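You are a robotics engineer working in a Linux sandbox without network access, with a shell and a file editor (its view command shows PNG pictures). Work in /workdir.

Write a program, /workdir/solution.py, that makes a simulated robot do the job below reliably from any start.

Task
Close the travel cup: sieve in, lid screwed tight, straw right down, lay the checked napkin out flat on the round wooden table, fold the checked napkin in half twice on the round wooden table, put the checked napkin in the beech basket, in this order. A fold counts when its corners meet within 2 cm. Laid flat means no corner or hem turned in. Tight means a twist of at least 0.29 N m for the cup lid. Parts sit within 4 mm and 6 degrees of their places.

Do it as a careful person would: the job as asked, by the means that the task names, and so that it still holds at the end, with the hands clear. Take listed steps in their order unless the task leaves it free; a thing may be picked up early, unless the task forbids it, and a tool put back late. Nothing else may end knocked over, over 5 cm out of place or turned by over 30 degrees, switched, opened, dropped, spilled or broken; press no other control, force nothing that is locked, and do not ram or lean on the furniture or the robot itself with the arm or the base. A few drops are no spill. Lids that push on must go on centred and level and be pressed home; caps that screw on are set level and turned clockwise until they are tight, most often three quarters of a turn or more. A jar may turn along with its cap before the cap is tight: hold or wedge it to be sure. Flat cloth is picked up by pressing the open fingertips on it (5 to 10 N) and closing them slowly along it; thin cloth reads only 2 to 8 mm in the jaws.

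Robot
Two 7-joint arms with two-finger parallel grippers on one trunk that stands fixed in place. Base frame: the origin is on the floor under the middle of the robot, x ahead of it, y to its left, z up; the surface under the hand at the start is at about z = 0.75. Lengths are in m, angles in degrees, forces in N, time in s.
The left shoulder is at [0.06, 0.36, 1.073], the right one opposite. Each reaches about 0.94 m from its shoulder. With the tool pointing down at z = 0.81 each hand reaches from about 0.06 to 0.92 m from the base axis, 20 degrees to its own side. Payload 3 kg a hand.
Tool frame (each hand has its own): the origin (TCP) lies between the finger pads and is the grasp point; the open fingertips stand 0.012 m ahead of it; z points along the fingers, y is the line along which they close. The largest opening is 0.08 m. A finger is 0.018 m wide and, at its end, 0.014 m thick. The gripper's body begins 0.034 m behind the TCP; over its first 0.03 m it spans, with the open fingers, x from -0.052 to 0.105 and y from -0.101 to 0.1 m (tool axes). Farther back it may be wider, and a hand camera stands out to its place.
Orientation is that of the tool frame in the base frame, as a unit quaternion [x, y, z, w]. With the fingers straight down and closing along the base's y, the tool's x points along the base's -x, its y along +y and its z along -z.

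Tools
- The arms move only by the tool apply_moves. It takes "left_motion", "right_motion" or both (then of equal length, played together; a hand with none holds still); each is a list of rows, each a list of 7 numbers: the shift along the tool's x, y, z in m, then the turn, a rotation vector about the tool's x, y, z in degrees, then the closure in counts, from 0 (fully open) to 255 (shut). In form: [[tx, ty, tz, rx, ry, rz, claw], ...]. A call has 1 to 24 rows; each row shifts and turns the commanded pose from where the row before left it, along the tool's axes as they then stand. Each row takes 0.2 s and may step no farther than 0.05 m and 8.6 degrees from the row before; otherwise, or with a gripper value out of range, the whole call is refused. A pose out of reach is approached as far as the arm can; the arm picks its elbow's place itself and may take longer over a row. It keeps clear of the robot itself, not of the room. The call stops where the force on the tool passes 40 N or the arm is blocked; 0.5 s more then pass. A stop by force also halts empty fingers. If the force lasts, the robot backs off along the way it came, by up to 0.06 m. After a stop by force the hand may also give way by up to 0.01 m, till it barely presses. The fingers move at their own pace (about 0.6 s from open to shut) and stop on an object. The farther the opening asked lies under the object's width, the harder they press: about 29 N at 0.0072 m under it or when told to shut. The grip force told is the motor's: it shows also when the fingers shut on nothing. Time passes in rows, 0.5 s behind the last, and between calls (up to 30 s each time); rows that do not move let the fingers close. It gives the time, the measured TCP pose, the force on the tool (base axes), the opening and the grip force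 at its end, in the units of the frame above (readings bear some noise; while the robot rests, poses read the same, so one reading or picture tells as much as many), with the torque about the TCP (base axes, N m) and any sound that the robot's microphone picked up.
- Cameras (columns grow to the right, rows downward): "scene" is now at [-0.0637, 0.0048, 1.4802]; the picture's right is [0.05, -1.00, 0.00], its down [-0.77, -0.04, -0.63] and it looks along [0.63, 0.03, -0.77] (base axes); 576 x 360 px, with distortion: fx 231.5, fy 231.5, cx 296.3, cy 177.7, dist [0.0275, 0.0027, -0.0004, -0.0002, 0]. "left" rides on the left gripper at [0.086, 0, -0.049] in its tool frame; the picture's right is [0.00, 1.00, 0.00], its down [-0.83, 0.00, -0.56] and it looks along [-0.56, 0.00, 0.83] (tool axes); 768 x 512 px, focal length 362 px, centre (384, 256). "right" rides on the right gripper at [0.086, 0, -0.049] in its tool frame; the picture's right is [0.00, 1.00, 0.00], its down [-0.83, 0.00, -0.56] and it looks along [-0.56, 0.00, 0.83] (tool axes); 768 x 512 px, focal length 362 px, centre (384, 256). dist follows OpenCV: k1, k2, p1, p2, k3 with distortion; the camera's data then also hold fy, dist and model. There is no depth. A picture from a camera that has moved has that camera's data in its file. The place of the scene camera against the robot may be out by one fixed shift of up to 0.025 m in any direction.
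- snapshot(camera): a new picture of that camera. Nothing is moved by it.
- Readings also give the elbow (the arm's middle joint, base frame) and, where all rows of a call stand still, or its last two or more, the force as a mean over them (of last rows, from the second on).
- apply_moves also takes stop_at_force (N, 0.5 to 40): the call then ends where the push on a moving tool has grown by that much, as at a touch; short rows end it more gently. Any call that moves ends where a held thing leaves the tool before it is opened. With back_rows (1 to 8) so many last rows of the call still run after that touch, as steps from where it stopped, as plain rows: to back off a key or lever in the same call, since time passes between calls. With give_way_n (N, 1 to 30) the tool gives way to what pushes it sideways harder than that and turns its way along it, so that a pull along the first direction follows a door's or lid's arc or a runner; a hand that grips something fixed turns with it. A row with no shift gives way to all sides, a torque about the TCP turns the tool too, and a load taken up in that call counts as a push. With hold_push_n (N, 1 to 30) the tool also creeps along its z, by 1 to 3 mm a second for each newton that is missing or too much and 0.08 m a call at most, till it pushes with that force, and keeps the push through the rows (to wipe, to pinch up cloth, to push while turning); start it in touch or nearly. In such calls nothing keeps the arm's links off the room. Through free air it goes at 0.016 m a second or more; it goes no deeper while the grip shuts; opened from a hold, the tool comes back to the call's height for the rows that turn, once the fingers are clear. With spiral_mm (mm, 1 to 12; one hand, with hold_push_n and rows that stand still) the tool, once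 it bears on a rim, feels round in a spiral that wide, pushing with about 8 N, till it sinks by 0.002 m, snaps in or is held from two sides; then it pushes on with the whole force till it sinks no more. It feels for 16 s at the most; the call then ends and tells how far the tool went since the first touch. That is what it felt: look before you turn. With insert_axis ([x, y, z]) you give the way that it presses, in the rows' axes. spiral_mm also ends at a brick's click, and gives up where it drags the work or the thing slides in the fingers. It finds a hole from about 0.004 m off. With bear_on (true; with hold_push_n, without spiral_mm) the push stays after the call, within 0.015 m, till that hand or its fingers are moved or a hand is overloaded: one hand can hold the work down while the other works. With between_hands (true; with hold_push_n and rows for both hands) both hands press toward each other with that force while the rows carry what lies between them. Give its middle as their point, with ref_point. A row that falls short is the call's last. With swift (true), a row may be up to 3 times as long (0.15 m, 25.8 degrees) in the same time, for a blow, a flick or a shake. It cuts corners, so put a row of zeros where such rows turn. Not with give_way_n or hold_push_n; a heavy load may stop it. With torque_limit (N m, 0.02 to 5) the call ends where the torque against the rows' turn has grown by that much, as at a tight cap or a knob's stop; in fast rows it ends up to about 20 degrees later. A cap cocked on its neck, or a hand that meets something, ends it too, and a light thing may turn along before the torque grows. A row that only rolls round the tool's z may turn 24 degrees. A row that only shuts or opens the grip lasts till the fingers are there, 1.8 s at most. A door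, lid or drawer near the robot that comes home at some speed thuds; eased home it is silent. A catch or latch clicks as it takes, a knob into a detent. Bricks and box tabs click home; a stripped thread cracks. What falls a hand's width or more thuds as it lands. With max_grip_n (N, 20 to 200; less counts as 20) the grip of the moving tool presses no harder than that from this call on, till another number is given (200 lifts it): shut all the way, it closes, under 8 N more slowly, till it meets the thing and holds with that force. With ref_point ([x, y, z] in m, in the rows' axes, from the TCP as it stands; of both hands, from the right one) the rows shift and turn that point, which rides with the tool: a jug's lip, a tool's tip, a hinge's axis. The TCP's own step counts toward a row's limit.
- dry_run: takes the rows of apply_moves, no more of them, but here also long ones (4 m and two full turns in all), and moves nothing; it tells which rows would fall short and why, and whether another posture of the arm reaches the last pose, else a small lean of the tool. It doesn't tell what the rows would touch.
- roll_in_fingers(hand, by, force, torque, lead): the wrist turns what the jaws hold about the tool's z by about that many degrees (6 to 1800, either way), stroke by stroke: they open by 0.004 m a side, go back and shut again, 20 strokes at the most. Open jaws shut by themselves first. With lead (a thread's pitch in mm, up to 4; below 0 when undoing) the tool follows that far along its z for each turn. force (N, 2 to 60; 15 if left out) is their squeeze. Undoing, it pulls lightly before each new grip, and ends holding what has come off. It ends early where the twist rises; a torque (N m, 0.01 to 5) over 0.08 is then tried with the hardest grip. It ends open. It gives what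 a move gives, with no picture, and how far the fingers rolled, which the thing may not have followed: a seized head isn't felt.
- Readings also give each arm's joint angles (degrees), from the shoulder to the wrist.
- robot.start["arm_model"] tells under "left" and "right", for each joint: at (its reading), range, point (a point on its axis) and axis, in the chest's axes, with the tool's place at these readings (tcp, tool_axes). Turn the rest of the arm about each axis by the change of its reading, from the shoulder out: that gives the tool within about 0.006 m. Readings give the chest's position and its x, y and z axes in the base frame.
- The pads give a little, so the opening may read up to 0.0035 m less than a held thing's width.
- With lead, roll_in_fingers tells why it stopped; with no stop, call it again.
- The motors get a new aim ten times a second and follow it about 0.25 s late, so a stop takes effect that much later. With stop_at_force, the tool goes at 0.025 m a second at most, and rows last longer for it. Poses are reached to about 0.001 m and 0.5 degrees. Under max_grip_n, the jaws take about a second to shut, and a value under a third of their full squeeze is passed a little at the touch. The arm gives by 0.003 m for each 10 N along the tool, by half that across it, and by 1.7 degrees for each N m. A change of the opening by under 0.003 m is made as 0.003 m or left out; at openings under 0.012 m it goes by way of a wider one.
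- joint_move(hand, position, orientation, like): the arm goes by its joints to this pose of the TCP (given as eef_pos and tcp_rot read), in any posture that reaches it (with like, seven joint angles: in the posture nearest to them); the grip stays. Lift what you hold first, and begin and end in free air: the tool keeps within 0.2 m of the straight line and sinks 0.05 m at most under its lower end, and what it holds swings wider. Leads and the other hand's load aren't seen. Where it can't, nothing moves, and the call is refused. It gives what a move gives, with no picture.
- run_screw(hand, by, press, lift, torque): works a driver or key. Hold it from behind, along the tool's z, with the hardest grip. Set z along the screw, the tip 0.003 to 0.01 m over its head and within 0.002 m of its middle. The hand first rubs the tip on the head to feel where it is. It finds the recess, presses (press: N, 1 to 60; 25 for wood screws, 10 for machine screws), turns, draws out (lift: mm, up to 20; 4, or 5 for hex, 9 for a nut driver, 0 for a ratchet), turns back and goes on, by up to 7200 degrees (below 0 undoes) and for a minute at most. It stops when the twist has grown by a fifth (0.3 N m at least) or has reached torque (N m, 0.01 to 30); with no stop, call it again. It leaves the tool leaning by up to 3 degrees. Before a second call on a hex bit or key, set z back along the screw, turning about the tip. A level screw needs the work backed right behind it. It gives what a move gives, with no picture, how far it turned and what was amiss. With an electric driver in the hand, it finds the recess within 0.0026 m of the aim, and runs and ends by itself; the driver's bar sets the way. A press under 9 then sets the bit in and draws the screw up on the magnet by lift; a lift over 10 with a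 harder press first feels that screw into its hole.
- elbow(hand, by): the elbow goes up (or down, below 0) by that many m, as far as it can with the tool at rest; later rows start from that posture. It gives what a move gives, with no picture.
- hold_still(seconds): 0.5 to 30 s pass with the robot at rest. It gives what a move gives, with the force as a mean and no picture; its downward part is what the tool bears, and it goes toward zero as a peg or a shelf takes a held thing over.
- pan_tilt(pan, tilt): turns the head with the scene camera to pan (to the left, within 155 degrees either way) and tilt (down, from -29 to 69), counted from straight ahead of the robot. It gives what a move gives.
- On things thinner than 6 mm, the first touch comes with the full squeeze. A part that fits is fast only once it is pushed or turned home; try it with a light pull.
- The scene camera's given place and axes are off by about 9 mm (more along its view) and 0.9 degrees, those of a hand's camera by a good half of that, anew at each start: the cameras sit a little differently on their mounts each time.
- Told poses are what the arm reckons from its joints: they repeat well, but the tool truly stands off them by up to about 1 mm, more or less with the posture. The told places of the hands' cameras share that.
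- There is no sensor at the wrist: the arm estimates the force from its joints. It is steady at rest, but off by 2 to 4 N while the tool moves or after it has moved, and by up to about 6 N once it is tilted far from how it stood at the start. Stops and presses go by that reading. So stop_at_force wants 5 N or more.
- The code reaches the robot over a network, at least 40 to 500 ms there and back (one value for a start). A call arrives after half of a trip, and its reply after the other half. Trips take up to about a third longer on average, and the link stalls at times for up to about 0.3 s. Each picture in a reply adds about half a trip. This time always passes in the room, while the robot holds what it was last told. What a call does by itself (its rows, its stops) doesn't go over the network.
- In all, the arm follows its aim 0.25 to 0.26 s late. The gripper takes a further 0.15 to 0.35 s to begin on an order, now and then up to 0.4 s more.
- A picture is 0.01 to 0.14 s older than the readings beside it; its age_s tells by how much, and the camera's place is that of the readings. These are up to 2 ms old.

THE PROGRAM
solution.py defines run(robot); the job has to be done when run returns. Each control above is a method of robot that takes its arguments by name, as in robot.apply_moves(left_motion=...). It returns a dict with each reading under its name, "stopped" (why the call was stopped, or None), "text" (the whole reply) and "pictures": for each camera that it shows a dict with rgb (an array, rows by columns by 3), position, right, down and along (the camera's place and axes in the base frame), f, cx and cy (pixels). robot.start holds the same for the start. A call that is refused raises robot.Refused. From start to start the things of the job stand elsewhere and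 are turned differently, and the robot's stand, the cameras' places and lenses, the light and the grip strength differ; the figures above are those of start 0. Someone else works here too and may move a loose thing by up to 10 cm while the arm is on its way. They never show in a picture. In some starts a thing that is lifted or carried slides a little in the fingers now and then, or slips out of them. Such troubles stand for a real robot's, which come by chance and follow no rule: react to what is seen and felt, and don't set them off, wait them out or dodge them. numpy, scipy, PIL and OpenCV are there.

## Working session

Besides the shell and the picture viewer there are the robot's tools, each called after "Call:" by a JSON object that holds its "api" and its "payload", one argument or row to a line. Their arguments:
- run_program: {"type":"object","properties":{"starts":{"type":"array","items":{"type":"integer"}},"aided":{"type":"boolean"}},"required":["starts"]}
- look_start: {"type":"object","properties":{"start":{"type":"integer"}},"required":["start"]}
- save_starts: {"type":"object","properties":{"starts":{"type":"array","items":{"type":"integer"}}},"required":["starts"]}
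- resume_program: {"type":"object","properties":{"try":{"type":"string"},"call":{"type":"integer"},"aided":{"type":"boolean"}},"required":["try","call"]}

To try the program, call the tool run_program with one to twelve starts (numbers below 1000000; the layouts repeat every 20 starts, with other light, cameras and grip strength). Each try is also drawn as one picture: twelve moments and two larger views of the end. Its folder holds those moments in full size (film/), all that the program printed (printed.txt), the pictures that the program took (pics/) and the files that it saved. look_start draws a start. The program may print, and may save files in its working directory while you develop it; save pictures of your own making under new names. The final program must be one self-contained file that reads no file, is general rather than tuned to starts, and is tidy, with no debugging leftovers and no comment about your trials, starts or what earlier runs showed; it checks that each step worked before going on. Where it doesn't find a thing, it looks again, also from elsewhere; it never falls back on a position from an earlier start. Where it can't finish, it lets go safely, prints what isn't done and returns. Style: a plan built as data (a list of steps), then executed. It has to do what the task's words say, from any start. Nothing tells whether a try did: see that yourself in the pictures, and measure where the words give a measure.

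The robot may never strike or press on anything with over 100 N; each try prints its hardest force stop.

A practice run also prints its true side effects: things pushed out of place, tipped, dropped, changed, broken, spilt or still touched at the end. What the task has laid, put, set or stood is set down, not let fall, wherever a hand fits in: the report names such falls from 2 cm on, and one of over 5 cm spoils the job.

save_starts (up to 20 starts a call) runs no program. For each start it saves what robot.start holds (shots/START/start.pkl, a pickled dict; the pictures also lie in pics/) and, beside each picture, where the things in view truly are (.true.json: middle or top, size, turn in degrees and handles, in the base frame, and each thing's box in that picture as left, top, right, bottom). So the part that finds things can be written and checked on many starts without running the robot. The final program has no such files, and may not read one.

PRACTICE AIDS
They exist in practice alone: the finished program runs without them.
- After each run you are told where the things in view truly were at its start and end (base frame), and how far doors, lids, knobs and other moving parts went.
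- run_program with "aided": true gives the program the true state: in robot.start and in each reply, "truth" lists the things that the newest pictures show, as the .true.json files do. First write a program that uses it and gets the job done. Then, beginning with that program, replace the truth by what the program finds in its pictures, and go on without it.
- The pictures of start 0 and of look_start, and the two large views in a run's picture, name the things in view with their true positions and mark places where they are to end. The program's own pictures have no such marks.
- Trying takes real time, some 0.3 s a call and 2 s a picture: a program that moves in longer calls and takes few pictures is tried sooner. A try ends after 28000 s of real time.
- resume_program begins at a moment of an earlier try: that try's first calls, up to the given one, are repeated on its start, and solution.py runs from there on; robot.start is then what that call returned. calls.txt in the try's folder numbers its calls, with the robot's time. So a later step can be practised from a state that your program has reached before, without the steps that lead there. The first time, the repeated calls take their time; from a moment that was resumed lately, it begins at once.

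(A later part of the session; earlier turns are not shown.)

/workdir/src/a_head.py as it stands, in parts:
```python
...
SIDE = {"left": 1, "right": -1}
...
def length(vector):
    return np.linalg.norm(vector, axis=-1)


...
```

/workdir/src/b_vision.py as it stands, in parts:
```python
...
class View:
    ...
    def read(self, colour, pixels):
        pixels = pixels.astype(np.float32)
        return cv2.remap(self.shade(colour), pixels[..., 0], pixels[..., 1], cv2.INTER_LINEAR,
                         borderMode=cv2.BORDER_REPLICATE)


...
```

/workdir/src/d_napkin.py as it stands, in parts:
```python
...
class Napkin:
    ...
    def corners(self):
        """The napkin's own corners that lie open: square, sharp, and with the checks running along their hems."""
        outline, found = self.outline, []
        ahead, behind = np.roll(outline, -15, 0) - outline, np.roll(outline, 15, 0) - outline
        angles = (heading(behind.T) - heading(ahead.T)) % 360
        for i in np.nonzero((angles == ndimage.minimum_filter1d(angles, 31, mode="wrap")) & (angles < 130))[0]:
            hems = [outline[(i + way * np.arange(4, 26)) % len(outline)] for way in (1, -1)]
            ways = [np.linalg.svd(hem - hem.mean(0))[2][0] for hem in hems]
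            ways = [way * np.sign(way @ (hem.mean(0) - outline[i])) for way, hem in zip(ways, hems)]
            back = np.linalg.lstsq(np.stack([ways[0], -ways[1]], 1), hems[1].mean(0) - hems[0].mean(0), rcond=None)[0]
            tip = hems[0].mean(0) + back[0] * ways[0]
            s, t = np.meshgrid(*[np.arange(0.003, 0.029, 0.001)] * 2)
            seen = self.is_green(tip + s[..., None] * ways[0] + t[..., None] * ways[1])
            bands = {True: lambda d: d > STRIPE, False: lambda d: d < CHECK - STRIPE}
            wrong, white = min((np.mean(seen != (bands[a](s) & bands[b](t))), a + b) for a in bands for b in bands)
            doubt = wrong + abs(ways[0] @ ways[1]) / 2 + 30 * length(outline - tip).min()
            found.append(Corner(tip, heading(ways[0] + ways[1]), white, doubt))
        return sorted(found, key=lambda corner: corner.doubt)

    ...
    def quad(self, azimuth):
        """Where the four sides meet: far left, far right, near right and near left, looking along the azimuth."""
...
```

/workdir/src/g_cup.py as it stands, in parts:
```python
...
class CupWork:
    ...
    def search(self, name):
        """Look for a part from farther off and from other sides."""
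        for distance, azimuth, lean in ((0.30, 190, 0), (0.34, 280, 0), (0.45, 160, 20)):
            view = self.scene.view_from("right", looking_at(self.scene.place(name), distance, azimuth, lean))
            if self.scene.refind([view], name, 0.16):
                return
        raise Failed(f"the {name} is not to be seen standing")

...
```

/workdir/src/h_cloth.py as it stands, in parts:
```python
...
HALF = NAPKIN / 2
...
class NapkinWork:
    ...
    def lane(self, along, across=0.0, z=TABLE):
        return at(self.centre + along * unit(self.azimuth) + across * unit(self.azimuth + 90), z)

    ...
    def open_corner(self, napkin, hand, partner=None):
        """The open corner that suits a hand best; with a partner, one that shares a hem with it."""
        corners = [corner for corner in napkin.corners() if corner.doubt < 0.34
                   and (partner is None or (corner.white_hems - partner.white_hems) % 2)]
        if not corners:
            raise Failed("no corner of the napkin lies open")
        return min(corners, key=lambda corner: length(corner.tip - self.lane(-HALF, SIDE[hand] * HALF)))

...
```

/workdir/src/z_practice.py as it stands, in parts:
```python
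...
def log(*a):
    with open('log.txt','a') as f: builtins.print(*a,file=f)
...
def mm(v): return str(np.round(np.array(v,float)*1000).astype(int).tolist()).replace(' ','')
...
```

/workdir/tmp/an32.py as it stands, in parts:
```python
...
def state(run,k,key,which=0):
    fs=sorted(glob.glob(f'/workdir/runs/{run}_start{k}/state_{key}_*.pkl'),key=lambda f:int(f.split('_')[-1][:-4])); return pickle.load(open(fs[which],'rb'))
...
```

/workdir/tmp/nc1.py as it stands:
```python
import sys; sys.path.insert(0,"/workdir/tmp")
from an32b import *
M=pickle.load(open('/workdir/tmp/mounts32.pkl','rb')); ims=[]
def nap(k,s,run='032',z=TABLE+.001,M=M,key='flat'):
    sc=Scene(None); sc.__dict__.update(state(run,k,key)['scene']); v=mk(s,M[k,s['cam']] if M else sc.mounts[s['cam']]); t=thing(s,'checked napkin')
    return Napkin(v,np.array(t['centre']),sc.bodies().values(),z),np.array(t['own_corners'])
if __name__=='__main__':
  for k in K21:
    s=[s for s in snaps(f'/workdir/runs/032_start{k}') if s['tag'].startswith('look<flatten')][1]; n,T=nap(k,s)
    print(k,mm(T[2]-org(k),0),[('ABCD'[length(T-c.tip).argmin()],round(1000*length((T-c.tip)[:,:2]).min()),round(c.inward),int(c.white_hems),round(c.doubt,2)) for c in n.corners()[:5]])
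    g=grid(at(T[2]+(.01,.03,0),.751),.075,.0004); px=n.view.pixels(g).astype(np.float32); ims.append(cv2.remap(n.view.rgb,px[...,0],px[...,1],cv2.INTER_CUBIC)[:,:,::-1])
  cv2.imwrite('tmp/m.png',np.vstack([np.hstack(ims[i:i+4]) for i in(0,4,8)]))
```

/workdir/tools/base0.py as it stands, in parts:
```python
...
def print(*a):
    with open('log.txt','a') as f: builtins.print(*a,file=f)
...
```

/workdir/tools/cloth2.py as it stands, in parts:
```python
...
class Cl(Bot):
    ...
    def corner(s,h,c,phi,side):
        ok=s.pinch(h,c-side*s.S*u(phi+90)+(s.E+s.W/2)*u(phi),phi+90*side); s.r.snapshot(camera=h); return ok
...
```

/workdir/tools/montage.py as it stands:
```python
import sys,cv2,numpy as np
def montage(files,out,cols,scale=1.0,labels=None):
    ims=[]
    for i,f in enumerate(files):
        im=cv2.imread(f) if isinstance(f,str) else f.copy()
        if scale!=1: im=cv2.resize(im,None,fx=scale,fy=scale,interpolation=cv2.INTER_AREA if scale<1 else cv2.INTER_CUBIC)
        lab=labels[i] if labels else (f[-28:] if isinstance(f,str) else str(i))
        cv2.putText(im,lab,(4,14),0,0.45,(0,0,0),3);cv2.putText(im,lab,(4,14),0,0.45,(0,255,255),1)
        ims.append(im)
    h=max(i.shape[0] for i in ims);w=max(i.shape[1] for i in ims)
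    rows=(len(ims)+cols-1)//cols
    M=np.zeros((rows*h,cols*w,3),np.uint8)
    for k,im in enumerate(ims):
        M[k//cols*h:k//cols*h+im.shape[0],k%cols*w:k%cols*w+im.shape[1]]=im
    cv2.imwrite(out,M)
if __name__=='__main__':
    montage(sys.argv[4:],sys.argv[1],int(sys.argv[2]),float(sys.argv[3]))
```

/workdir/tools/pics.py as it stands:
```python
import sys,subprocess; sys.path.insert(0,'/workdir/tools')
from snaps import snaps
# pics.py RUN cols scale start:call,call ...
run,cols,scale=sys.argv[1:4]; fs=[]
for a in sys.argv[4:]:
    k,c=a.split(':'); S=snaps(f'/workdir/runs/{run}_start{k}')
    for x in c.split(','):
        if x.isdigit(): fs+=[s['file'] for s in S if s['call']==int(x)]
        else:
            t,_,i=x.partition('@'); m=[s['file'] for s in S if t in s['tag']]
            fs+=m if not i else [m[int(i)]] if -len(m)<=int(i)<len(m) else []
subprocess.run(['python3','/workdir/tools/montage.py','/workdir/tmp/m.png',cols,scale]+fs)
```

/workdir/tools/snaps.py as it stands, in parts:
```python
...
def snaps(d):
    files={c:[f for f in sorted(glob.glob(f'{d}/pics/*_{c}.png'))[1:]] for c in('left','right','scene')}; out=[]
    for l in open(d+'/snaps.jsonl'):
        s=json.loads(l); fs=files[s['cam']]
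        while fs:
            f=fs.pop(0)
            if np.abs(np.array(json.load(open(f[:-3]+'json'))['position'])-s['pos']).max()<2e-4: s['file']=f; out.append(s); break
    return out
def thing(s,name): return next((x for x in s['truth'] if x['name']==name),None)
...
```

View /workdir/tmp/m.png

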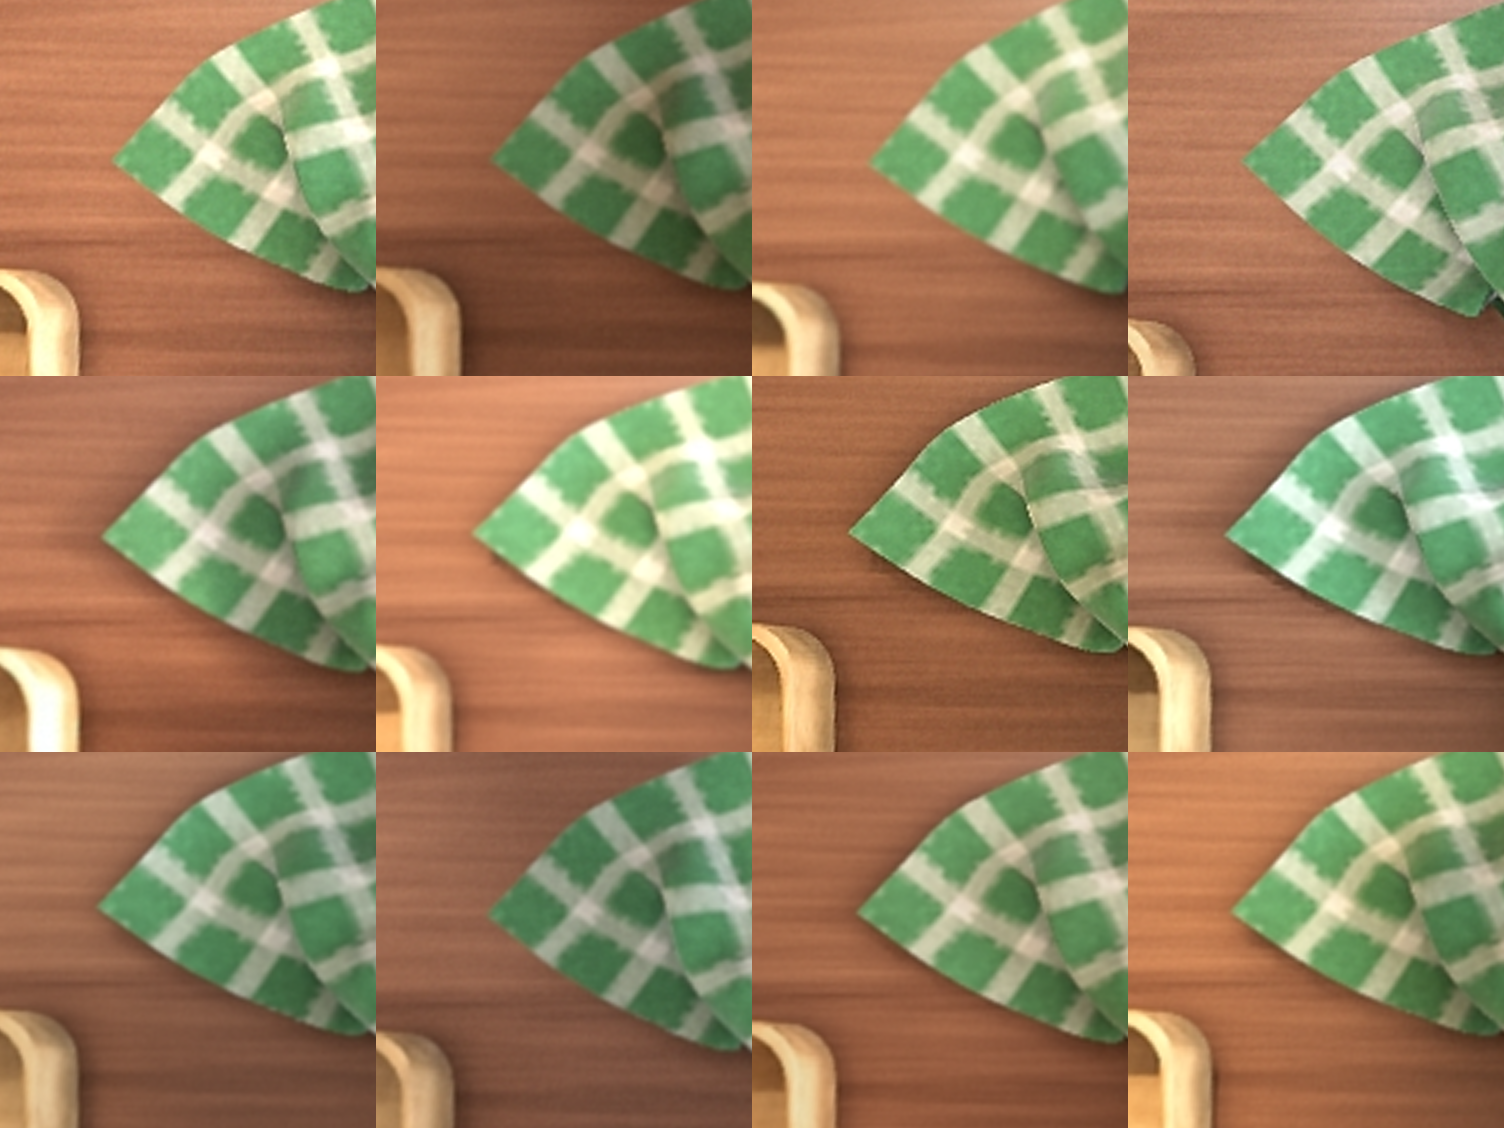

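```bash
cd /workdir; python3 - <<'E'
p='src/d_napkin.py'; s=open(p).read()
s=s.replace("doubt = wrong + abs(ways[0] @ ways[1]) / 2 + 30","doubt = wrong + abs(ways[0] @ ways[1] - 0.08) / 2 + 30")
open(p,'w').write(s)
p='src/h_cloth.py'; s=open(p).read()
s=s.replace("if corner.doubt < 0.34","if corner.doubt < 0.45").replace("key=lambda corner: length(corner.tip - self.lane(-HALF, SIDE[hand] * HALF)))","key=lambda corner: length(corner.tip - self.lane(-HALF, SIDE[hand] * HALF)) + corner.doubt / 3)")
open(p,'w').write(s)
E
cat > tmp/nc2.py <<'E'
import sys; sys.path.insert(0,"/workdir/tmp")
from nc1 import *
for k in (0,1,2,3,6,10,14,15):
    S=snaps(f'/workdir/runs/032_start{k}'); st=state('032',k,'once')['napkin']
    for s in [s for s in S if s['tag'].startswith(('look<is_flat','look<fold_once'))]:
        n,T=nap(k,s); q=n.quad(st['azimuth'])
        print(k,s['call'],s['tag'][5:12],n.whole,thing(s,'checked napkin')['lies_open'],'checks',n.checks,'sharp',mm([length(n.outline-c).min() for c in q],0),'sides',mm(length(q-np.roll(q,1,0)),0),'err',mm((q-T)[:,:2],0),mm(T-org(k),0))
E
python3 tmp/nc2.py; for k in 0 14; do awk "/STEP fold the napkin once/{f=1} /STEP fold the napkin twice/{f=0} f" runs/032_start$k/log.txt | grep -v "^ \|^Trace\|^$\|^<run" | sed 's/<_run_code//;s/<_run_module_as_main//;s/stopped in row.*/STOP/' | cut -c1-170 | head -19; done;  python3 tools/pics.py 032 4 0.5 0:is_flat@-1,look\<fold_once@-1 14:is_flat@-1,look\<fold_once@-1 1:is_flat@-1 2:is_flat@-1 10:is_flat@-1 3:is_flat@-1
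```

```text
0 205 is_flat True 0.97 checks 100 sharp [1,4,6,5] sides [337,328,342,333] err [[1,-2],[6,1],[-7,-2],[-3,2]] [[726,-202,751],[715,-532,751],[386,-533,751],[393,-205,751]]
0 212 fold_on False 0.95 checks 90 sharp [1,4,0,0] sides [295,326,294,334] err [[0,-2],[5,0],[15,-5],[8,11]] [[649,-203,751],[639,-531,751],[335,-531,721],[347,-213,719]]
0 214 fold_on True 0.95 checks 94 sharp [0,3,13,19] sides [332,326,322,336] err [[1,-2],[5,0],[-13,-6],[-29,12]] [[649,-203,751],[639,-531,751],[335,-531,721],[347,-213,719]]
1 172 is_flat True 0.97 checks 100 sharp [1,4,9,10] sides [344,328,338,334] err [[0,1],[5,3],[-9,-2],[-9,5]] [[725,-201,751],[716,-531,751],[391,-532,751],[391,-206,751]]
1 179 fold_on False 0.97 checks 90 sharp [1,3,0,0] sides [302,326,298,335] err [[0,1],[4,2],[22,-4],[12,11]] [[657,-201,751],[650,-529,751],[334,-531,732],[343,-211,725]]
1 181 fold_on True 0.97 checks 96 sharp [1,4,12,26] sides [344,326,330,336] err [[0,1],[5,3],[-9,-5],[-29,11]] [[657,-201,751],[650,-529,751],[334,-531,732],[343,-211,725]]
2 210 is_flat True 0.98 checks 100 sharp [2,4,9,4] sides [338,329,344,334] err [[2,2],[6,4],[-10,-1],[-3,3]] [[725,-200,751],[716,-531,751],[388,-534,751],[393,-204,751]]
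2 217 fold_on False 0.97 checks 91 sharp [2,4,0,1] sides [326,326,319,336] err [[2,1],[5,2],[13,0],[6,4]] [[679,-201,751],[671,-529,751],[344,-537,747],[349,-205,744]]
2 219 fold_on True 0.97 checks 100 sharp [1,3,3,10] sides [350,326,333,338] err [[2,0],[5,3],[-1,-1],[-18,5]] [[679,-201,751],[671,-529,751],[344,-537,747],[349,-205,744]]
3 183 is_flat True 0.96 checks 100 sharp [0,4,5,3] sides [335,329,339,332] err [[0,1],[5,3],[-5,-1],[-3,2]] [[728,-201,751],[718,-531,751],[389,-532,751],[395,-203,751]]
3 190 fold_on False 0.97 checks 100 sharp [1,3,8,5] sides [336,326,341,335] err [[0,1],[4,2],[-9,-1],[-6,3]] [[722,-203,751],[712,-530,751],[384,-534,751],[392,-203,751]]
3 192 fold_on True 0.97 checks 100 sharp [0,4,6,5] sides [336,325,339,335] err [[0,1],[4,3],[-7,-1],[-6,3]] [[722,-203,751],[712,-530,751],[384,-534,751],[392,-203,751]]
6 134 is_flat True 0.97 checks 100 sharp [1,3,6,3] sides [335,327,343,333] err [[1,0],[5,3],[-5,1],[-2,3]] [[735,-191,751],[728,-522,751],[396,-528,751],[403,-198,751]]
6 141 fold_on False 0.95 checks 80 sharp [1,3,0,0] sides [283,327,286,332] err [[1,1],[5,2],[43,0],[24,10]] [[654,-193,751],[646,-522,751],[322,-526,732],[348,-204,721]]
6 143 fold_on False 0.95 checks 97 sharp [0,3,15,20] sides [335,326,335,335] err [[1,0],[5,3],[-6,-2],[-28,11]] [[654,-193,751],[646,-522,751],[322,-526,732],[348,-204,721]]
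6 145 fold_on True 0.95 checks 97 sharp [1,3,14,18] sides [334,327,337,335] err [[2,0],[5,3],[-7,-2],[-26,11]] [[654,-193,751],[646,-522,751],[322,-526,732],[348,-204,721]]
10 212 is_flat True 0.98 checks 100 sharp [1,4,5,10] sides [343,332,340,333] err [[2,1],[7,0],[-3,-2],[-8,2]] [[725,-200,751],[716,-531,751],[386,-532,751],[392,-203,751]]
10 219 fold_on False 0.99 checks 90 sharp [1,3,1,0] sides [304,328,303,336] err [[3,1],[5,1],[19,-4],[11,9]] [[658,-201,751],[649,-529,751],[333,-531,730],[345,-208,724]]
10 221 fold_on True 0.99 checks 96 sharp [1,3,9,26] sides [349,328,325,338] err [[3,0],[6,1],[-3,-5],[-34,10]] [[658,-201,751],[649,-529,751],[333,-531,730],[345,-208,724]]
14 164 is_flat True 0.99 checks 100 sharp [1,4,6,3] sides [336,329,340,334] err [[1,3],[6,3],[-4,-1],[-2,2]] [[717,-200,751],[708,-529,751],[378,-531,751],[383,-200,751]]
14 171 fold_on False 0.98 checks 90 sharp [1,3,0,1] sides [303,327,302,335] err [[1,2],[5,1],[25,-2],[18,6]] [[663,-202,751],[656,-528,751],[334,-532,735],[343,-205,729]]
14 173 fold_on True 0.98 checks 97 sharp [1,4,9,16] sides [346,327,330,337] err [[1,2],[5,1],[-3,-3],[-24,7]] [[663,-202,751],[656,-528,751],[334,-532,735],[343,-205,729]]
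15 206 is_flat True 0.98 checks 100 sharp [1,4,7,4] sides [336,327,345,333] err [[2,0],[6,2],[-7,-1],[-3,4]] [[713,-200,751],[705,-529,751],[373,-532,751],[382,-204,751]]
15 213 fold_on False 0.97 checks 96 sharp [1,3,0,0] sides [330,325,321,336] err [[3,0],[4,2],[13,-2],[1,5]] [[678,-203,751],[669,-530,751],[339,-533,745],[350,-204,744]]
15 215 fold_on True 0.97 checks 99 sharp [1,3,3,8] sides [346,325,333,337] err [[3,0],[4,2],[1,-2],[-16,6]] [[678,-203,751],[669,-530,751],[339,-533,745],[350,-204,744]]
STEP fold the napkin once 205
#206 t357 travel<land<slide r[429,-371,835] F[0,-1,1] T0.16 w0.0791 g0 
#207 t358 land<slide<fold_once r[430,-370,766] F[0,0,1] T0.25 w0.0791 g0 
#208 t359 land<slide<fold_once r[429,-370,764] F[1,0,3] T0.1 w0.0791 g0 
#209 t362 slide<fold_once r[351,-371,763] F[1,0,5] T-0.07 w0.0791 g0 
#210 t362 slide<fold_once r[349,-371,820] F[0,0,1] T-0.08 w0.0791 g0 
#211 t366 travel<look<fold_once r[607,-367,1090] F[-1,0,0] T0.02 w0.0791 g0 
#212 PIC right look<fold_once [[649,-203,751],[639,-531,751],[335,-531,721],[347,-213,719]] 0.95 0.755
#213 t368 travel<look<fold_once r[556,-369,1141] F[0,-1,1] T-0.04 w0.0791 g0 
#214 PIC right look<fold_once [[649,-203,751],[639,-531,751],[335,-531,721],[347,-213,719]] 0.95 0.755
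#215 t375 travel<land<take_up r[479,-523,835] F[0,-1,0] T0.1 w0.06 g0 
#216 t378 travel<land<take_up l[483,-215,835] F[0,1,0] T-0.02 w0.0598 g0 
#217 t379 land<take_up<fold_once l[484,-214,766] F[1,0,-1] T0.06 w0.0598 g0 r[480,-523,767] F[0,-1,0] T0.05 w0.06 g0 
#218 t380 land<take_up<fold_once l[485,-215,764] F[-1,3,8] T0.06 w0.0598 g0 r[480,-523,764] F[0,-1,6] T0.17 w0.06 g0 
#219 t384 take_up<fold_once l[484,-216,764] F[-1,0,12] T-0.04 w0.0023 g17 r[480,-523,764] F[0,0,4] T-0.02 w0.0129 g17 
#220 t386 take_up<fold_once l[484,-214,775] F[1,0,0] T0.04 w0.0021 g29 r[479,-522,776] F[1,1,0] T0.04 w0.0113 g29 
SAY Could not fold the napkin once: the cloth is not in the jaws
#221 t389 let_go l[484,-214,880] F[0,1,0] T0.01 w0.0504 g0 r[479,-523,880] F[0,-2,-1] T0.05 w0.0504 g0 
SAY undone 4 t 389
STEP fold the napkin once 164
#165 t357 travel<land<slide r[408,-362,834] F[-1,-2,1] T-0.08 w0.0801 g0 
#166 t358 land<slide<fold_once r[409,-362,767] F[-1,-2,2] T-0.07 w0.0801 g0 
#167 t360 land<slide<fold_once r[409,-361,763] F[-11,-4,35] T-0.1 w0.0801 g0 
#168 t362 slide<fold_once r[353,-362,764] F[2,-3,3] T-0.08 w0.0801 g0 
#169 t364 slide<fold_once r[353,-362,822] F[0,-2,1] T-0.02 w0.0801 g0 
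#170 t368 travel<look<fold_once r[605,-366,1091] F[0,-1,1] T-0.08 w0.0801 g0 
#171 PIC right look<fold_once [[663,-202,751],[656,-528,751],[334,-532,735],[343,-205,729]] 0.98 0.756
#172 t371 travel<look<fold_once r[567,-366,1142] F[2,0,0] T-0.24 w0.0801 g0 
#173 PIC right look<fold_once [[663,-202,751],[656,-528,751],[334,-532,735],[343,-205,729]] 0.98 0.756
#174 t380 travel<land<take_up r[495,-520,835] F[1,-1,1] T-0.09 w0.0601 g0 
#175 t383 travel<land<take_up l[497,-211,834] F[0,1,1] T-0.08 w0.0594 g0 
#176 t385 land<take_up<fold_once l[497,-211,767] F[0,0,2] T-0.13 w0.0594 g0 r[496,-520,767] F[-1,-3,1] T-0.14 w0.0601 g0 
#177 t386 land<take_up<fold_once l[497,-212,764] F[-1,2,8] T-0.06 w0.0596 g0 r[496,-519,764] F[0,0,7] T0.04 w0.0601 g0 
#178 t391 take_up<fold_once l[497,-213,764] F[-2,3,13] T-0.06 w0.0022 g17 r[496,-520,764] F[-1,-1,15] T-0.14 w0.013 g17 
#179 t393 take_up<fold_once l[497,-211,776] F[-1,2,1] T-0.08 w0.0022 g28 r[495,-520,777] F[-1,-2,1] T-0.16 w0.013 g17 
SAY Could not fold the napkin once: the cloth is not in the jaws
#180 t395 let_go l[496,-211,880] F[-3,2,2] T-0.23 w0.0502 g0 r[495,-520,880] F[-1,0,1] T-0.21 w0.0499 g0 
SAY undone 4 t 395
```

View /workdir/tmp/m.png

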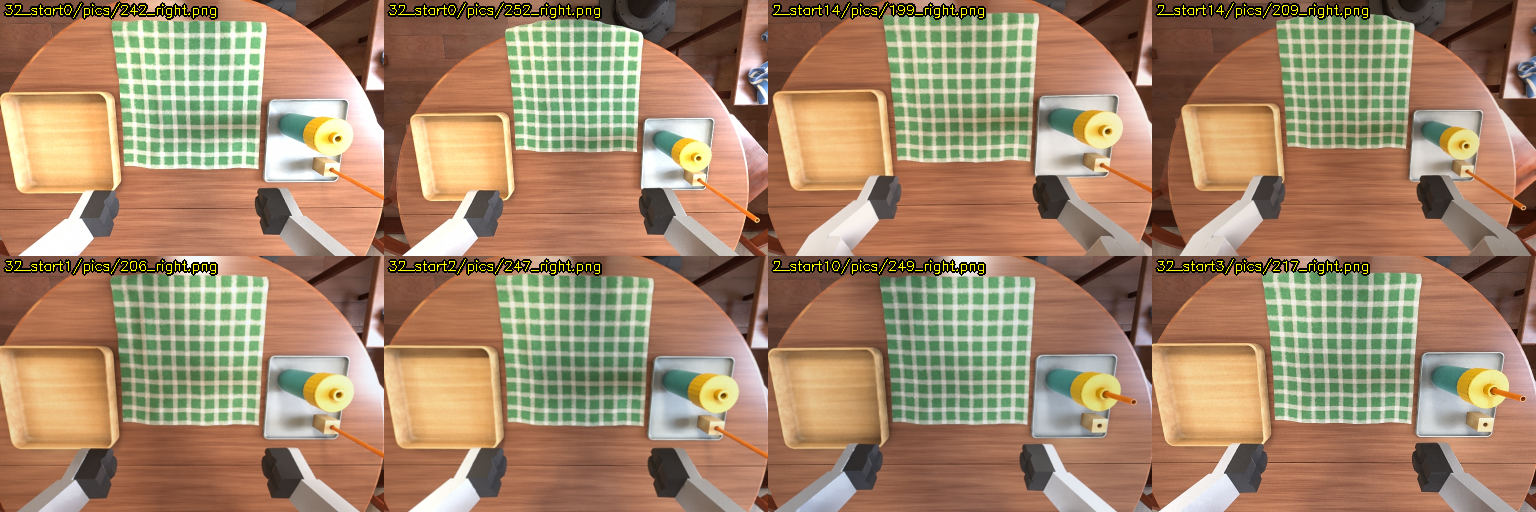

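```bash
cd /workdir; cat > tmp/f1a.py <<'E'
import sys; sys.path.insert(0,"/workdir/tmp")
from nc1 import *
import re
for k in (0,1,2,3,6,10,14,15):
    S=snaps(f'/workdir/runs/032_start{k}'); s=[s for s in S if s['tag'].startswith(('look<is_flat','look<fold_once'))][-1]; n,T=nap(k,s); T=T-org(k)
    L=[l for l in open(f'/workdir/runs/032_start{k}/log.txt') if 'take_up<fold_once' in l and ' l[' in l and ' r[' in l]
    out=f'{k}'
    for h,c in(('l',0),('r',1)):
        P=[np.array(eval(re.search(rf' {h}(\[[^]]*\])',l).group(1)))/1000 for l in L]; W=re.findall(r' w([\d.]+)',L[-1])[c]; F=[re.findall(r'F\[[^]]*,(-?\d+)\]',l)[c] for l in L]
        out+=f" | {h} from far: land {1000*length((P[1]-T[c])[:2]):.1f} closed {1000*length((P[2]-T[c])[:2]):.1f} w{W} F{F} n{len(L)}"
    print(out,[l for l in open(f'/workdir/runs/032_start{k}/log.txt') if 'SAY F1' in l])
E
python3 tmp/f1a.py; grep -n "fold1\|def tent" -A22 tmp/e18.py | sed -n 1,60p | cut -c1-200
```

```text
0 | l from far: land 164.4 closed 165.5 w0.0021 F['-1', '8', '12', '0'] n4 | r from far: land 159.2 closed 159.2 w0.0113 F['0', '6', '4', '0'] n4 []
1 | l from far: land 167.5 closed 166.6 w0.0022 F['2', '7', '12', '-1'] n4 | r from far: land 161.4 closed 160.4 w0.0022 F['1', '6', '12', '1'] n4 ['SAY F1 [[-3,-1],[13,3]]\n']
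2 | l from far: land 164.4 closed 163.5 w0.0019 F['1', '8', '12', '0'] n4 | r from far: land 160.2 closed 160.2 w0.0019 F['0', '9', '13', '0'] n4 ['SAY F1 [[-65,-26],[-2,-7]]\n']
3 | l from far: land 167.3 closed 166.4 w0.0019 F['0', '7', '12', '0'] n4 | r from far: land 162.4 closed 162.3 w0.0023 F['2', '9', '12', '0'] n4 ['SAY F1 [[-29,-15],[-16,-2]]\n']
6 | l from far: land 164.5 closed 164.7 w0.0021 F['0', '9', '11', '-1'] n4 | r from far: land 157.3 closed 157.3 w0.0124 F['-1', '14', '10', '-1'] n4 []
10 | l from far: land 165.4 closed 165.4 w0.0021 F['0', '9', '11', '0'] n4 | r from far: land 162.2 closed 162.2 w0.0024 F['2', '4', '10', '-1'] n4 ['SAY F1 [[-10,3],[21,2]]\n']
14 | l from far: land 166.3 closed 166.4 w0.0022 F['2', '8', '13', '1'] n4 | r from far: land 160.3 closed 160.2 w0.013 F['1', '7', '15', '1'] n4 []
15 | l from far: land 164.4 closed 162.4 w0.0022 F['-2', '9', '12', '-1'] n4 | r from far: land 161.4 closed 161.4 w0.0022 F['0', '9', '11', '0'] n4 ['SAY F1 [[-5,0],[21,3]]\n']
20:        T=b.nap('right','fold1'); say('FOLD1',err(T,((3,0),(2,1))),b.x['top_z'])
21-        phi=heading(T[0]+T[3]-T[1]-T[2])-90; c=T.mean(0)-0.0825*u(phi)
22-        b.slide('right',c,at(0.487,-0.29,0)-c,180+phi,0.08,90-phi,F=9)
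23-        for n in range(2):
24-            T=b.again(tag='before2'); ct=cloth(b.pic,O); far=(T[1]+T[2])/2
25-            a=ct[(np.abs(ct[:,0]-far[0]+0.11)<0.08)&(ct[:,1]<far[1]-0.12)]; k1,k0=np.polyfit(a[:,0],a[:,1],1); phi=np.degrees(np.arctan(k1))
26-            m=far-0.165*u(phi); m=m+u(phi+90)*(min(((T[0]+T[1])/2-m)@u(phi+90),((T[2]+T[3])/2-m)@u(phi+90))-inl)
27-            P={'left':m,'right':m-u(phi+90)*(m[1]-(k0+k1*m[0])-inr)}; say('TURNED',round(phi,1),err(T,((3,0),(2,1))),mm(P['left']-P['right']))
28-            b.move({'left':[dict(p=at(0.45,-0.15,0.95),az=90)],'right':[dict(p=at(0.49,-0.40,0.92),az=270,lean=(0,0))]})
29-            b.move({h:[dict(p=xy(P[h],0.88))] for h in LR})
30-            if seq and n==0: ok=b.pinches({'right':P['right']},phi,0.08,12,lift=0.772) and b.pinches({'left':P['left']},phi,0.08,F2,z=0.772,lift=0.772)
31-            else: ok=b.pinches(P,phi,0.08,F2+5*n)
32-            b.move({h:[dict(z=0.81)] for h in LR},step=0.015); T2=b.nap('left','two'); b.nap('right','two'); dx=(T2-T)[:,0]; say('two',mm(dx))
33-            if ok and abs(dx[0]-dx[1]-dx[3]+dx[2])<0.02: break
34-            b.move({h:[dict(z=0.775),dict(w=0.08,n=4),dict(z=0.82)] for h in LR},step=0.015); b.clear(); T=b.nap('right','undone')
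35-            b.slide('right',(T[1]+T[2])/2-[0.02,0.08,0],0.05*u(0),270,0.012); b.slide('right',(T[1]+T[2])/2-[0.12,0.08,0],-0.04*u(0),270,0.08)
36-        else: return
37-        y=b.held()[0][1]-O[1]
38-        b.tent(0.08,at(0.555 if sid!=10 else 0.575,y,0),at(end+0.005,y,0))
39-        T=b.nap('right','fold2'); say('FOLD2',spread(T),mm((T-T.mean(0))[:,:2]),b.x['top_z'])
40-        c=T.mean(0)-[0.08,0.08,0]; b.slide('right',c,at(0.54,-0.34,0)-c,270,0.08,F=9)
41-        T=b.again(tag='packet'); say('SLID',spread(T),mm((T-T.mean(0))[:,:2]))
42-        ct=cloth(b.pic,O); K=at(0.651,-0.656,0)
```

```bash
cd /workdir; for k in 1 15 3; do echo "== $k"; awk "/STEP fold the napkin twice/{f=1} f" runs/032_start$k/log.txt | grep -v "^ \|^Trace\|^$\|^<run" | sed 's/<_run_code//;s/<_run_module_as_main//;s/stopped in row.*/STOP/;s/ T-\?[0-9.]*//g' | grep -v "travel<" | cut -c1-250 | head -42; done
```

```text
== 1
STEP fold the napkin twice 195
#198 t384 land<slide<turn_strip r[450,-372,766] F[0,1,1] w0.0799 g0 
#199 t385 land<slide<turn_strip r[450,-372,764] F[-1,1,9] w0.0799 g0 
#200 t391 slide<turn_strip<fold_twice r[530,-336,763] F[0,0,6] w0.0799 g0 
#201 t392 slide<turn_strip<fold_twice r[540,-331,763] F[-2,0,8] w0.0799 g0 
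#202 t393 slide<turn_strip<fold_twice r[539,-332,819] F[1,-1,-1] w0.0799 g0 
#204 PIC right look<fold_twice [[707,-411,751],[372,-407,751],[378,-420,755],[707,-408,751]] 0.5 0.775
#206 PIC right look<fold_twice [[707,-411,751],[372,-407,751],[378,-420,755],[707,-408,751]] 0.5 0.775
#209 t410 land<take_up<scoop l[392,-269,767] F[-2,2,1] w0.0796 g0 r[399,-408,765] F[1,1,1] w0.0799 g0 
#210 t411 land<take_up<scoop l[392,-270,764] F[-2,4,8] w0.0796 g0 r[399,-408,763] F[0,0,9] w0.0799 g0 
#211 t412 take_up<scoop<fold_twice l[394,-270,765] F[-2,1,3] w0.0601 g0 r[404,-408,763] F[1,2,3] w0.0598 g0 STOP
#212 t414 take_up<scoop<fold_twice l[395,-272,765] F[0,1,2] w0.0461 g0 r[407,-408,763] F[1,2,5] w0.0479 g0 STOP
#213 t417 take_up<scoop<fold_twice l[415,-273,765] F[-4,-2,13] w0.0029 g19 r[430,-407,763] F[1,3,9] w0.0029 g18 
#214 t418 take_up<scoop<fold_twice l[416,-270,775] F[-3,0,1] w0.0025 g30 r[429,-407,777] F[0,2,1] w0.0029 g30 
#215 t424 fold_twice l[502,-268,796] F[-1,2,0] w0.0025 g30 r[507,-404,796] F[1,2,3] w0.0029 g30 
#216 t425 fold_twice l[502,-268,796] F[-1,2,0] w0.0025 g30 r[506,-404,795] F[1,2,2] w0.0029 g30 
#217 PIC left fold_twice [[595,-433,751],[496,-395,795],[508,-415,782],[596,-429,751]] 0.27 0.814
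#218 PIC right fold_twice [[595,-433,751],[496,-395,795],[508,-415,782],[596,-429,751]] 0.27 0.814
#219 t427 lay_flap<fold_twice l[525,-284,770] F[-2,-3,2] w0.0025 g30 r[519,-418,770] F[1,3,4] w0.0029 g30 
#220 t429 lay_flap<fold_twice l[526,-284,768] F[-2,-4,5] w0.0025 g30 r[519,-417,768] F[1,3,3] w0.0029 g30 
#221 t431 lay_flap<fold_twice l[564,-285,770] F[-4,0,5] w0.0799 g0 r[558,-420,768] F[0,2,4] w0.0796 g1 
#222 t436 lay_flap<fold_twice l[500,-282,768] F[-3,0,4] w0.0 g14 r[492,-416,768] F[2,0,2] w0.0043 g0 
#223 t437 lay_flap<fold_twice l[500,-282,769] F[-2,0,7] w0.0036 g0 r[492,-416,768] F[1,1,5] w0.0043 g0 
#224 t440 lay_flap<fold_twice l[537,-284,770] F[-3,1,5] w0.0799 g0 r[531,-418,768] F[1,1,4] w0.0799 g0 
#225 t441 lay_flap<fold_twice l[537,-283,807] F[-3,-1,0] w0.0799 g0 r[531,-419,807] F[2,2,-1] w0.0799 g0 
#226 t443 lift_off<lay_flap<fold_twice l[517,-249,948] F[0,1,-1] w0.0799 g0 r[510,-454,948] F[1,0,1] w0.0799 g0 
#229 PIC right look<is_folded_twice [[602,-425,752],[599,-406,762],[578,-426,757],[601,-423,751]] 0.26 0.769
SAY F2 29 [1,-2,1],[-2,17,11],[-23,-3,6] 0.769 [601,-423]
STEP put the napkin in the basket 229
#231 PIC right stow [[602,-425,752],[599,-406,762],[578,-426,757],[601,-423,751]] 0.26 0.769
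#233 t459 land<take_up<scoop r[577,-397,769] F[1,1,2] w0.0742 g0 
#234 t461 land<take_up<scoop r[578,-397,764] F[0,1,5] w0.0738 g0 
#235 t466 take_up<scoop<stow r[554,-373,764] F[1,-2,13] w0.0043 g19 
#236 t467 take_up<scoop<stow r[552,-372,776] F[2,0,0] w0.004 g30 
#237 t470 stow r[493,-316,978] F[0,0,0] w0.004 g30 
#238 t476 stow r[561,-567,956] F[1,2,2] w0.004 g31 
#239 t480 stow r[692,-697,785] F[2,1,0] w0.004 g30 
#240 t483 stow r[710,-717,850] F[1,-1,-1] w0.0605 g0 
#242 PIC right is_stowed [[724,-733,756],[728,-723,777],[709,-740,786],[725,-730,756]] 0.26 0.786
SAY IN 35 [-1,-3,0],[3,7,21],[-16,-10,30] 0.786 [725,-730]
STEP pat the napkin in the basket 242
#244 t491 land<pat r[674,-680,775] F[0,1,0] w0.0047 g0 
== 15
STEP fold the napkin twice 229
#232 t470 land<slide<turn_strip r[456,-373,766] F[0,0,1] w0.0799 g0 
#233 t472 land<slide<turn_strip r[456,-373,764] F[-1,0,9] w0.0799 g0 
#234 t478 slide<turn_strip<fold_twice r[548,-316,764] F[-1,-2,9] w0.0799 g0 
#235 t479 slide<turn_strip<fold_twice r[560,-286,764] F[-1,-2,8] w0.0799 g0 
#236 t480 slide<turn_strip<fold_twice r[558,-286,818] F[0,0,-1] w0.0799 g0 
#238 PIC right look<fold_twice [[725,-369,751],[393,-350,751],[398,-371,759],[725,-363,751]] 0.5 0.777
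#241 t495 land<take_up<scoop l[428,-213,767] F[0,0,-1] w0.0799 g0 r[432,-357,767] F[1,0,1] w0.0799 g0 
#242 t497 land<take_up<scoop l[428,-212,763] F[-2,3,8] w0.0799 g0 r[432,-357,764] F[1,1,7] w0.077 g0 
#243 t501 take_up<scoop<fold_twice l[464,-216,764] F[-3,0,14] w0.0018 g36 r[468,-356,763] F[-2,0,16] w0.0029 g20 
#244 t503 take_up<scoop<fold_twice l[464,-213,772] F[-1,1,-2] w0.0018 g37 r[466,-356,776] F[2,1,-2] w0.0022 g36 
#245 t508 fold_twice l[438,-212,821] F[0,1,-2] w0.0018 g36 r[436,-355,819] F[1,1,0] w0.0022 g36 
#246 t510 fold_twice l[464,-212,796] F[0,0,-2] w0.0018 g36 r[463,-355,794] F[0,0,-1] w0.0022 g36 
#247 PIC left fold_twice [[575,-360,752],[431,-344,803],[463,-366,792],[581,-353,751]] 0.28 0.818
#248 PIC right fold_twice [[575,-360,752],[431,-344,803],[463,-366,792],[581,-353,752]] 0.28 0.818
#249 t513 lay_flap<fold_twice l[498,-203,769] F[-1,-1,-1] w0.0018 g36 r[499,-345,768] F[0,0,1] w0.0022 g36 
#250 t515 lay_flap<fold_twice l[499,-204,765] F[-1,2,7] w0.0018 g36 r[500,-345,766] F[0,0,6] w0.0022 g37 
#251 t518 lay_flap<fold_twice l[537,-203,767] F[-3,0,6] w0.0799 g0 r[538,-344,768] F[0,0,5] w0.0796 g0 
#252 t521 lay_flap<fold_twice l[472,-204,767] F[1,2,1] w0.0043 g0 r[474,-345,769] F[1,1,1] w0.0036 g0 
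#253 t523 lay_flap<fold_twice l[473,-204,767] F[0,2,6] w0.0043 g0 r[474,-345,768] F[0,1,6] w0.0036 g0 
#254 t526 lay_flap<fold_twice l[511,-204,767] F[-1,1,5] w0.0799 g0 r[512,-345,769] F[-2,2,4] w0.0799 g0 
#255 t528 lay_flap<fold_twice l[511,-202,804] F[0,0,-2] w0.0796 g0 r[512,-345,807] F[2,0,0] w0.0799 g0 
#256 t529 lift_off<lay_flap<fold_twice l[491,-167,944] F[0,0,-2] w0.0796 g0 r[491,-380,947] F[0,1,1] w0.0799 g0 
#259 PIC right look<is_folded_twice [[574,-362,751],[565,-339,756],[543,-366,762],[580,-355,751]] 0.27 0.771
SAY F2 40 [-6,-7,0],[-15,16,5],[-37,-11,11] 0.771 [580,-355]
STEP put the napkin in the basket 259
#261 PIC right stow [[574,-362,751],[565,-339,756],[543,-366,762],[580,-355,751]] 0.27 0.771
#263 t547 land<take_up<scoop r[551,-332,768] F[0,1,0] w0.0738 g0 
#264 t548 land<take_up<scoop r[552,-332,764] F[-2,0,7] w0.0738 g0 
#265 t552 take_up<scoop<stow r[528,-309,764] F[2,0,15] w0.004 g33 
#266 t554 take_up<scoop<stow r[526,-308,775] F[2,0,-1] w0.0036 g36 
#267 t558 stow r[465,-254,978] F[1,0,0] w0.0036 g36 
#268 t563 stow r[562,-568,982] F[2,1,0] w0.0036 g36 
#269 t568 stow r[693,-697,784] F[0,1,-1] w0.0036 g36 
#270 t571 stow r[712,-717,847] F[1,0,-1] w0.0601 g0 
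#272 PIC right is_stowed [[733,-735,757],[733,-724,775],[703,-751,788],[734,-742,756]] 0.26 0.788
SAY IN 46 [-1,7,1],[-1,18,19],[-31,-9,32] 0.788 [734,-742]
STEP pat the napkin in the basket 272
#274 t581 land<pat r[675,-678,775] F[0,0,1] w0.0043 g0 
#275 t582 land<pat r[676,-678,772] F[-1,2,5] w0.0043 g0 
#276 t585 pat r[703,-705,776] F[-1,3,7] w0.0799 g0 
#277 PIC right pat [[739,-743,757],[736,-725,768],[712,-756,780],[739,-746,756]] 0.26 0.78
== 3
STEP fold the napkin twice 206
#209 t444 land<slide<turn_strip r[456,-367,766] F[0,-1,2] w0.0796 g0 
#210 t445 land<slide<turn_strip r[456,-367,764] F[0,-2,6] w0.0796 g0 
#211 t451 slide<turn_strip<fold_twice r[534,-334,764] F[-2,-2,10] w0.0796 g0 
#212 t453 slide<turn_strip<fold_twice r[544,-330,763] F[-3,1,11] w0.0796 g0 
#213 t454 slide<turn_strip<fold_twice r[543,-329,819] F[3,-2,-1] w0.0796 g0 
#215 PIC right look<fold_twice [[718,-400,751],[386,-413,751],[384,-398,751],[689,-353,751]] 0.48 0.766
#217 PIC right look<fold_twice [[718,-400,751],[386,-413,751],[384,-398,751],[689,-353,751]] 0.48 0.766
SAY Could not fold the napkin twice: the left hand fell short of its place
#220 t472 let_go l[408,-249,880] F[-2,0,0] w0.05 g0 r[408,-400,879] F[2,0,-2] w0.0496 g0 
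SAY undone 3 t 472
```

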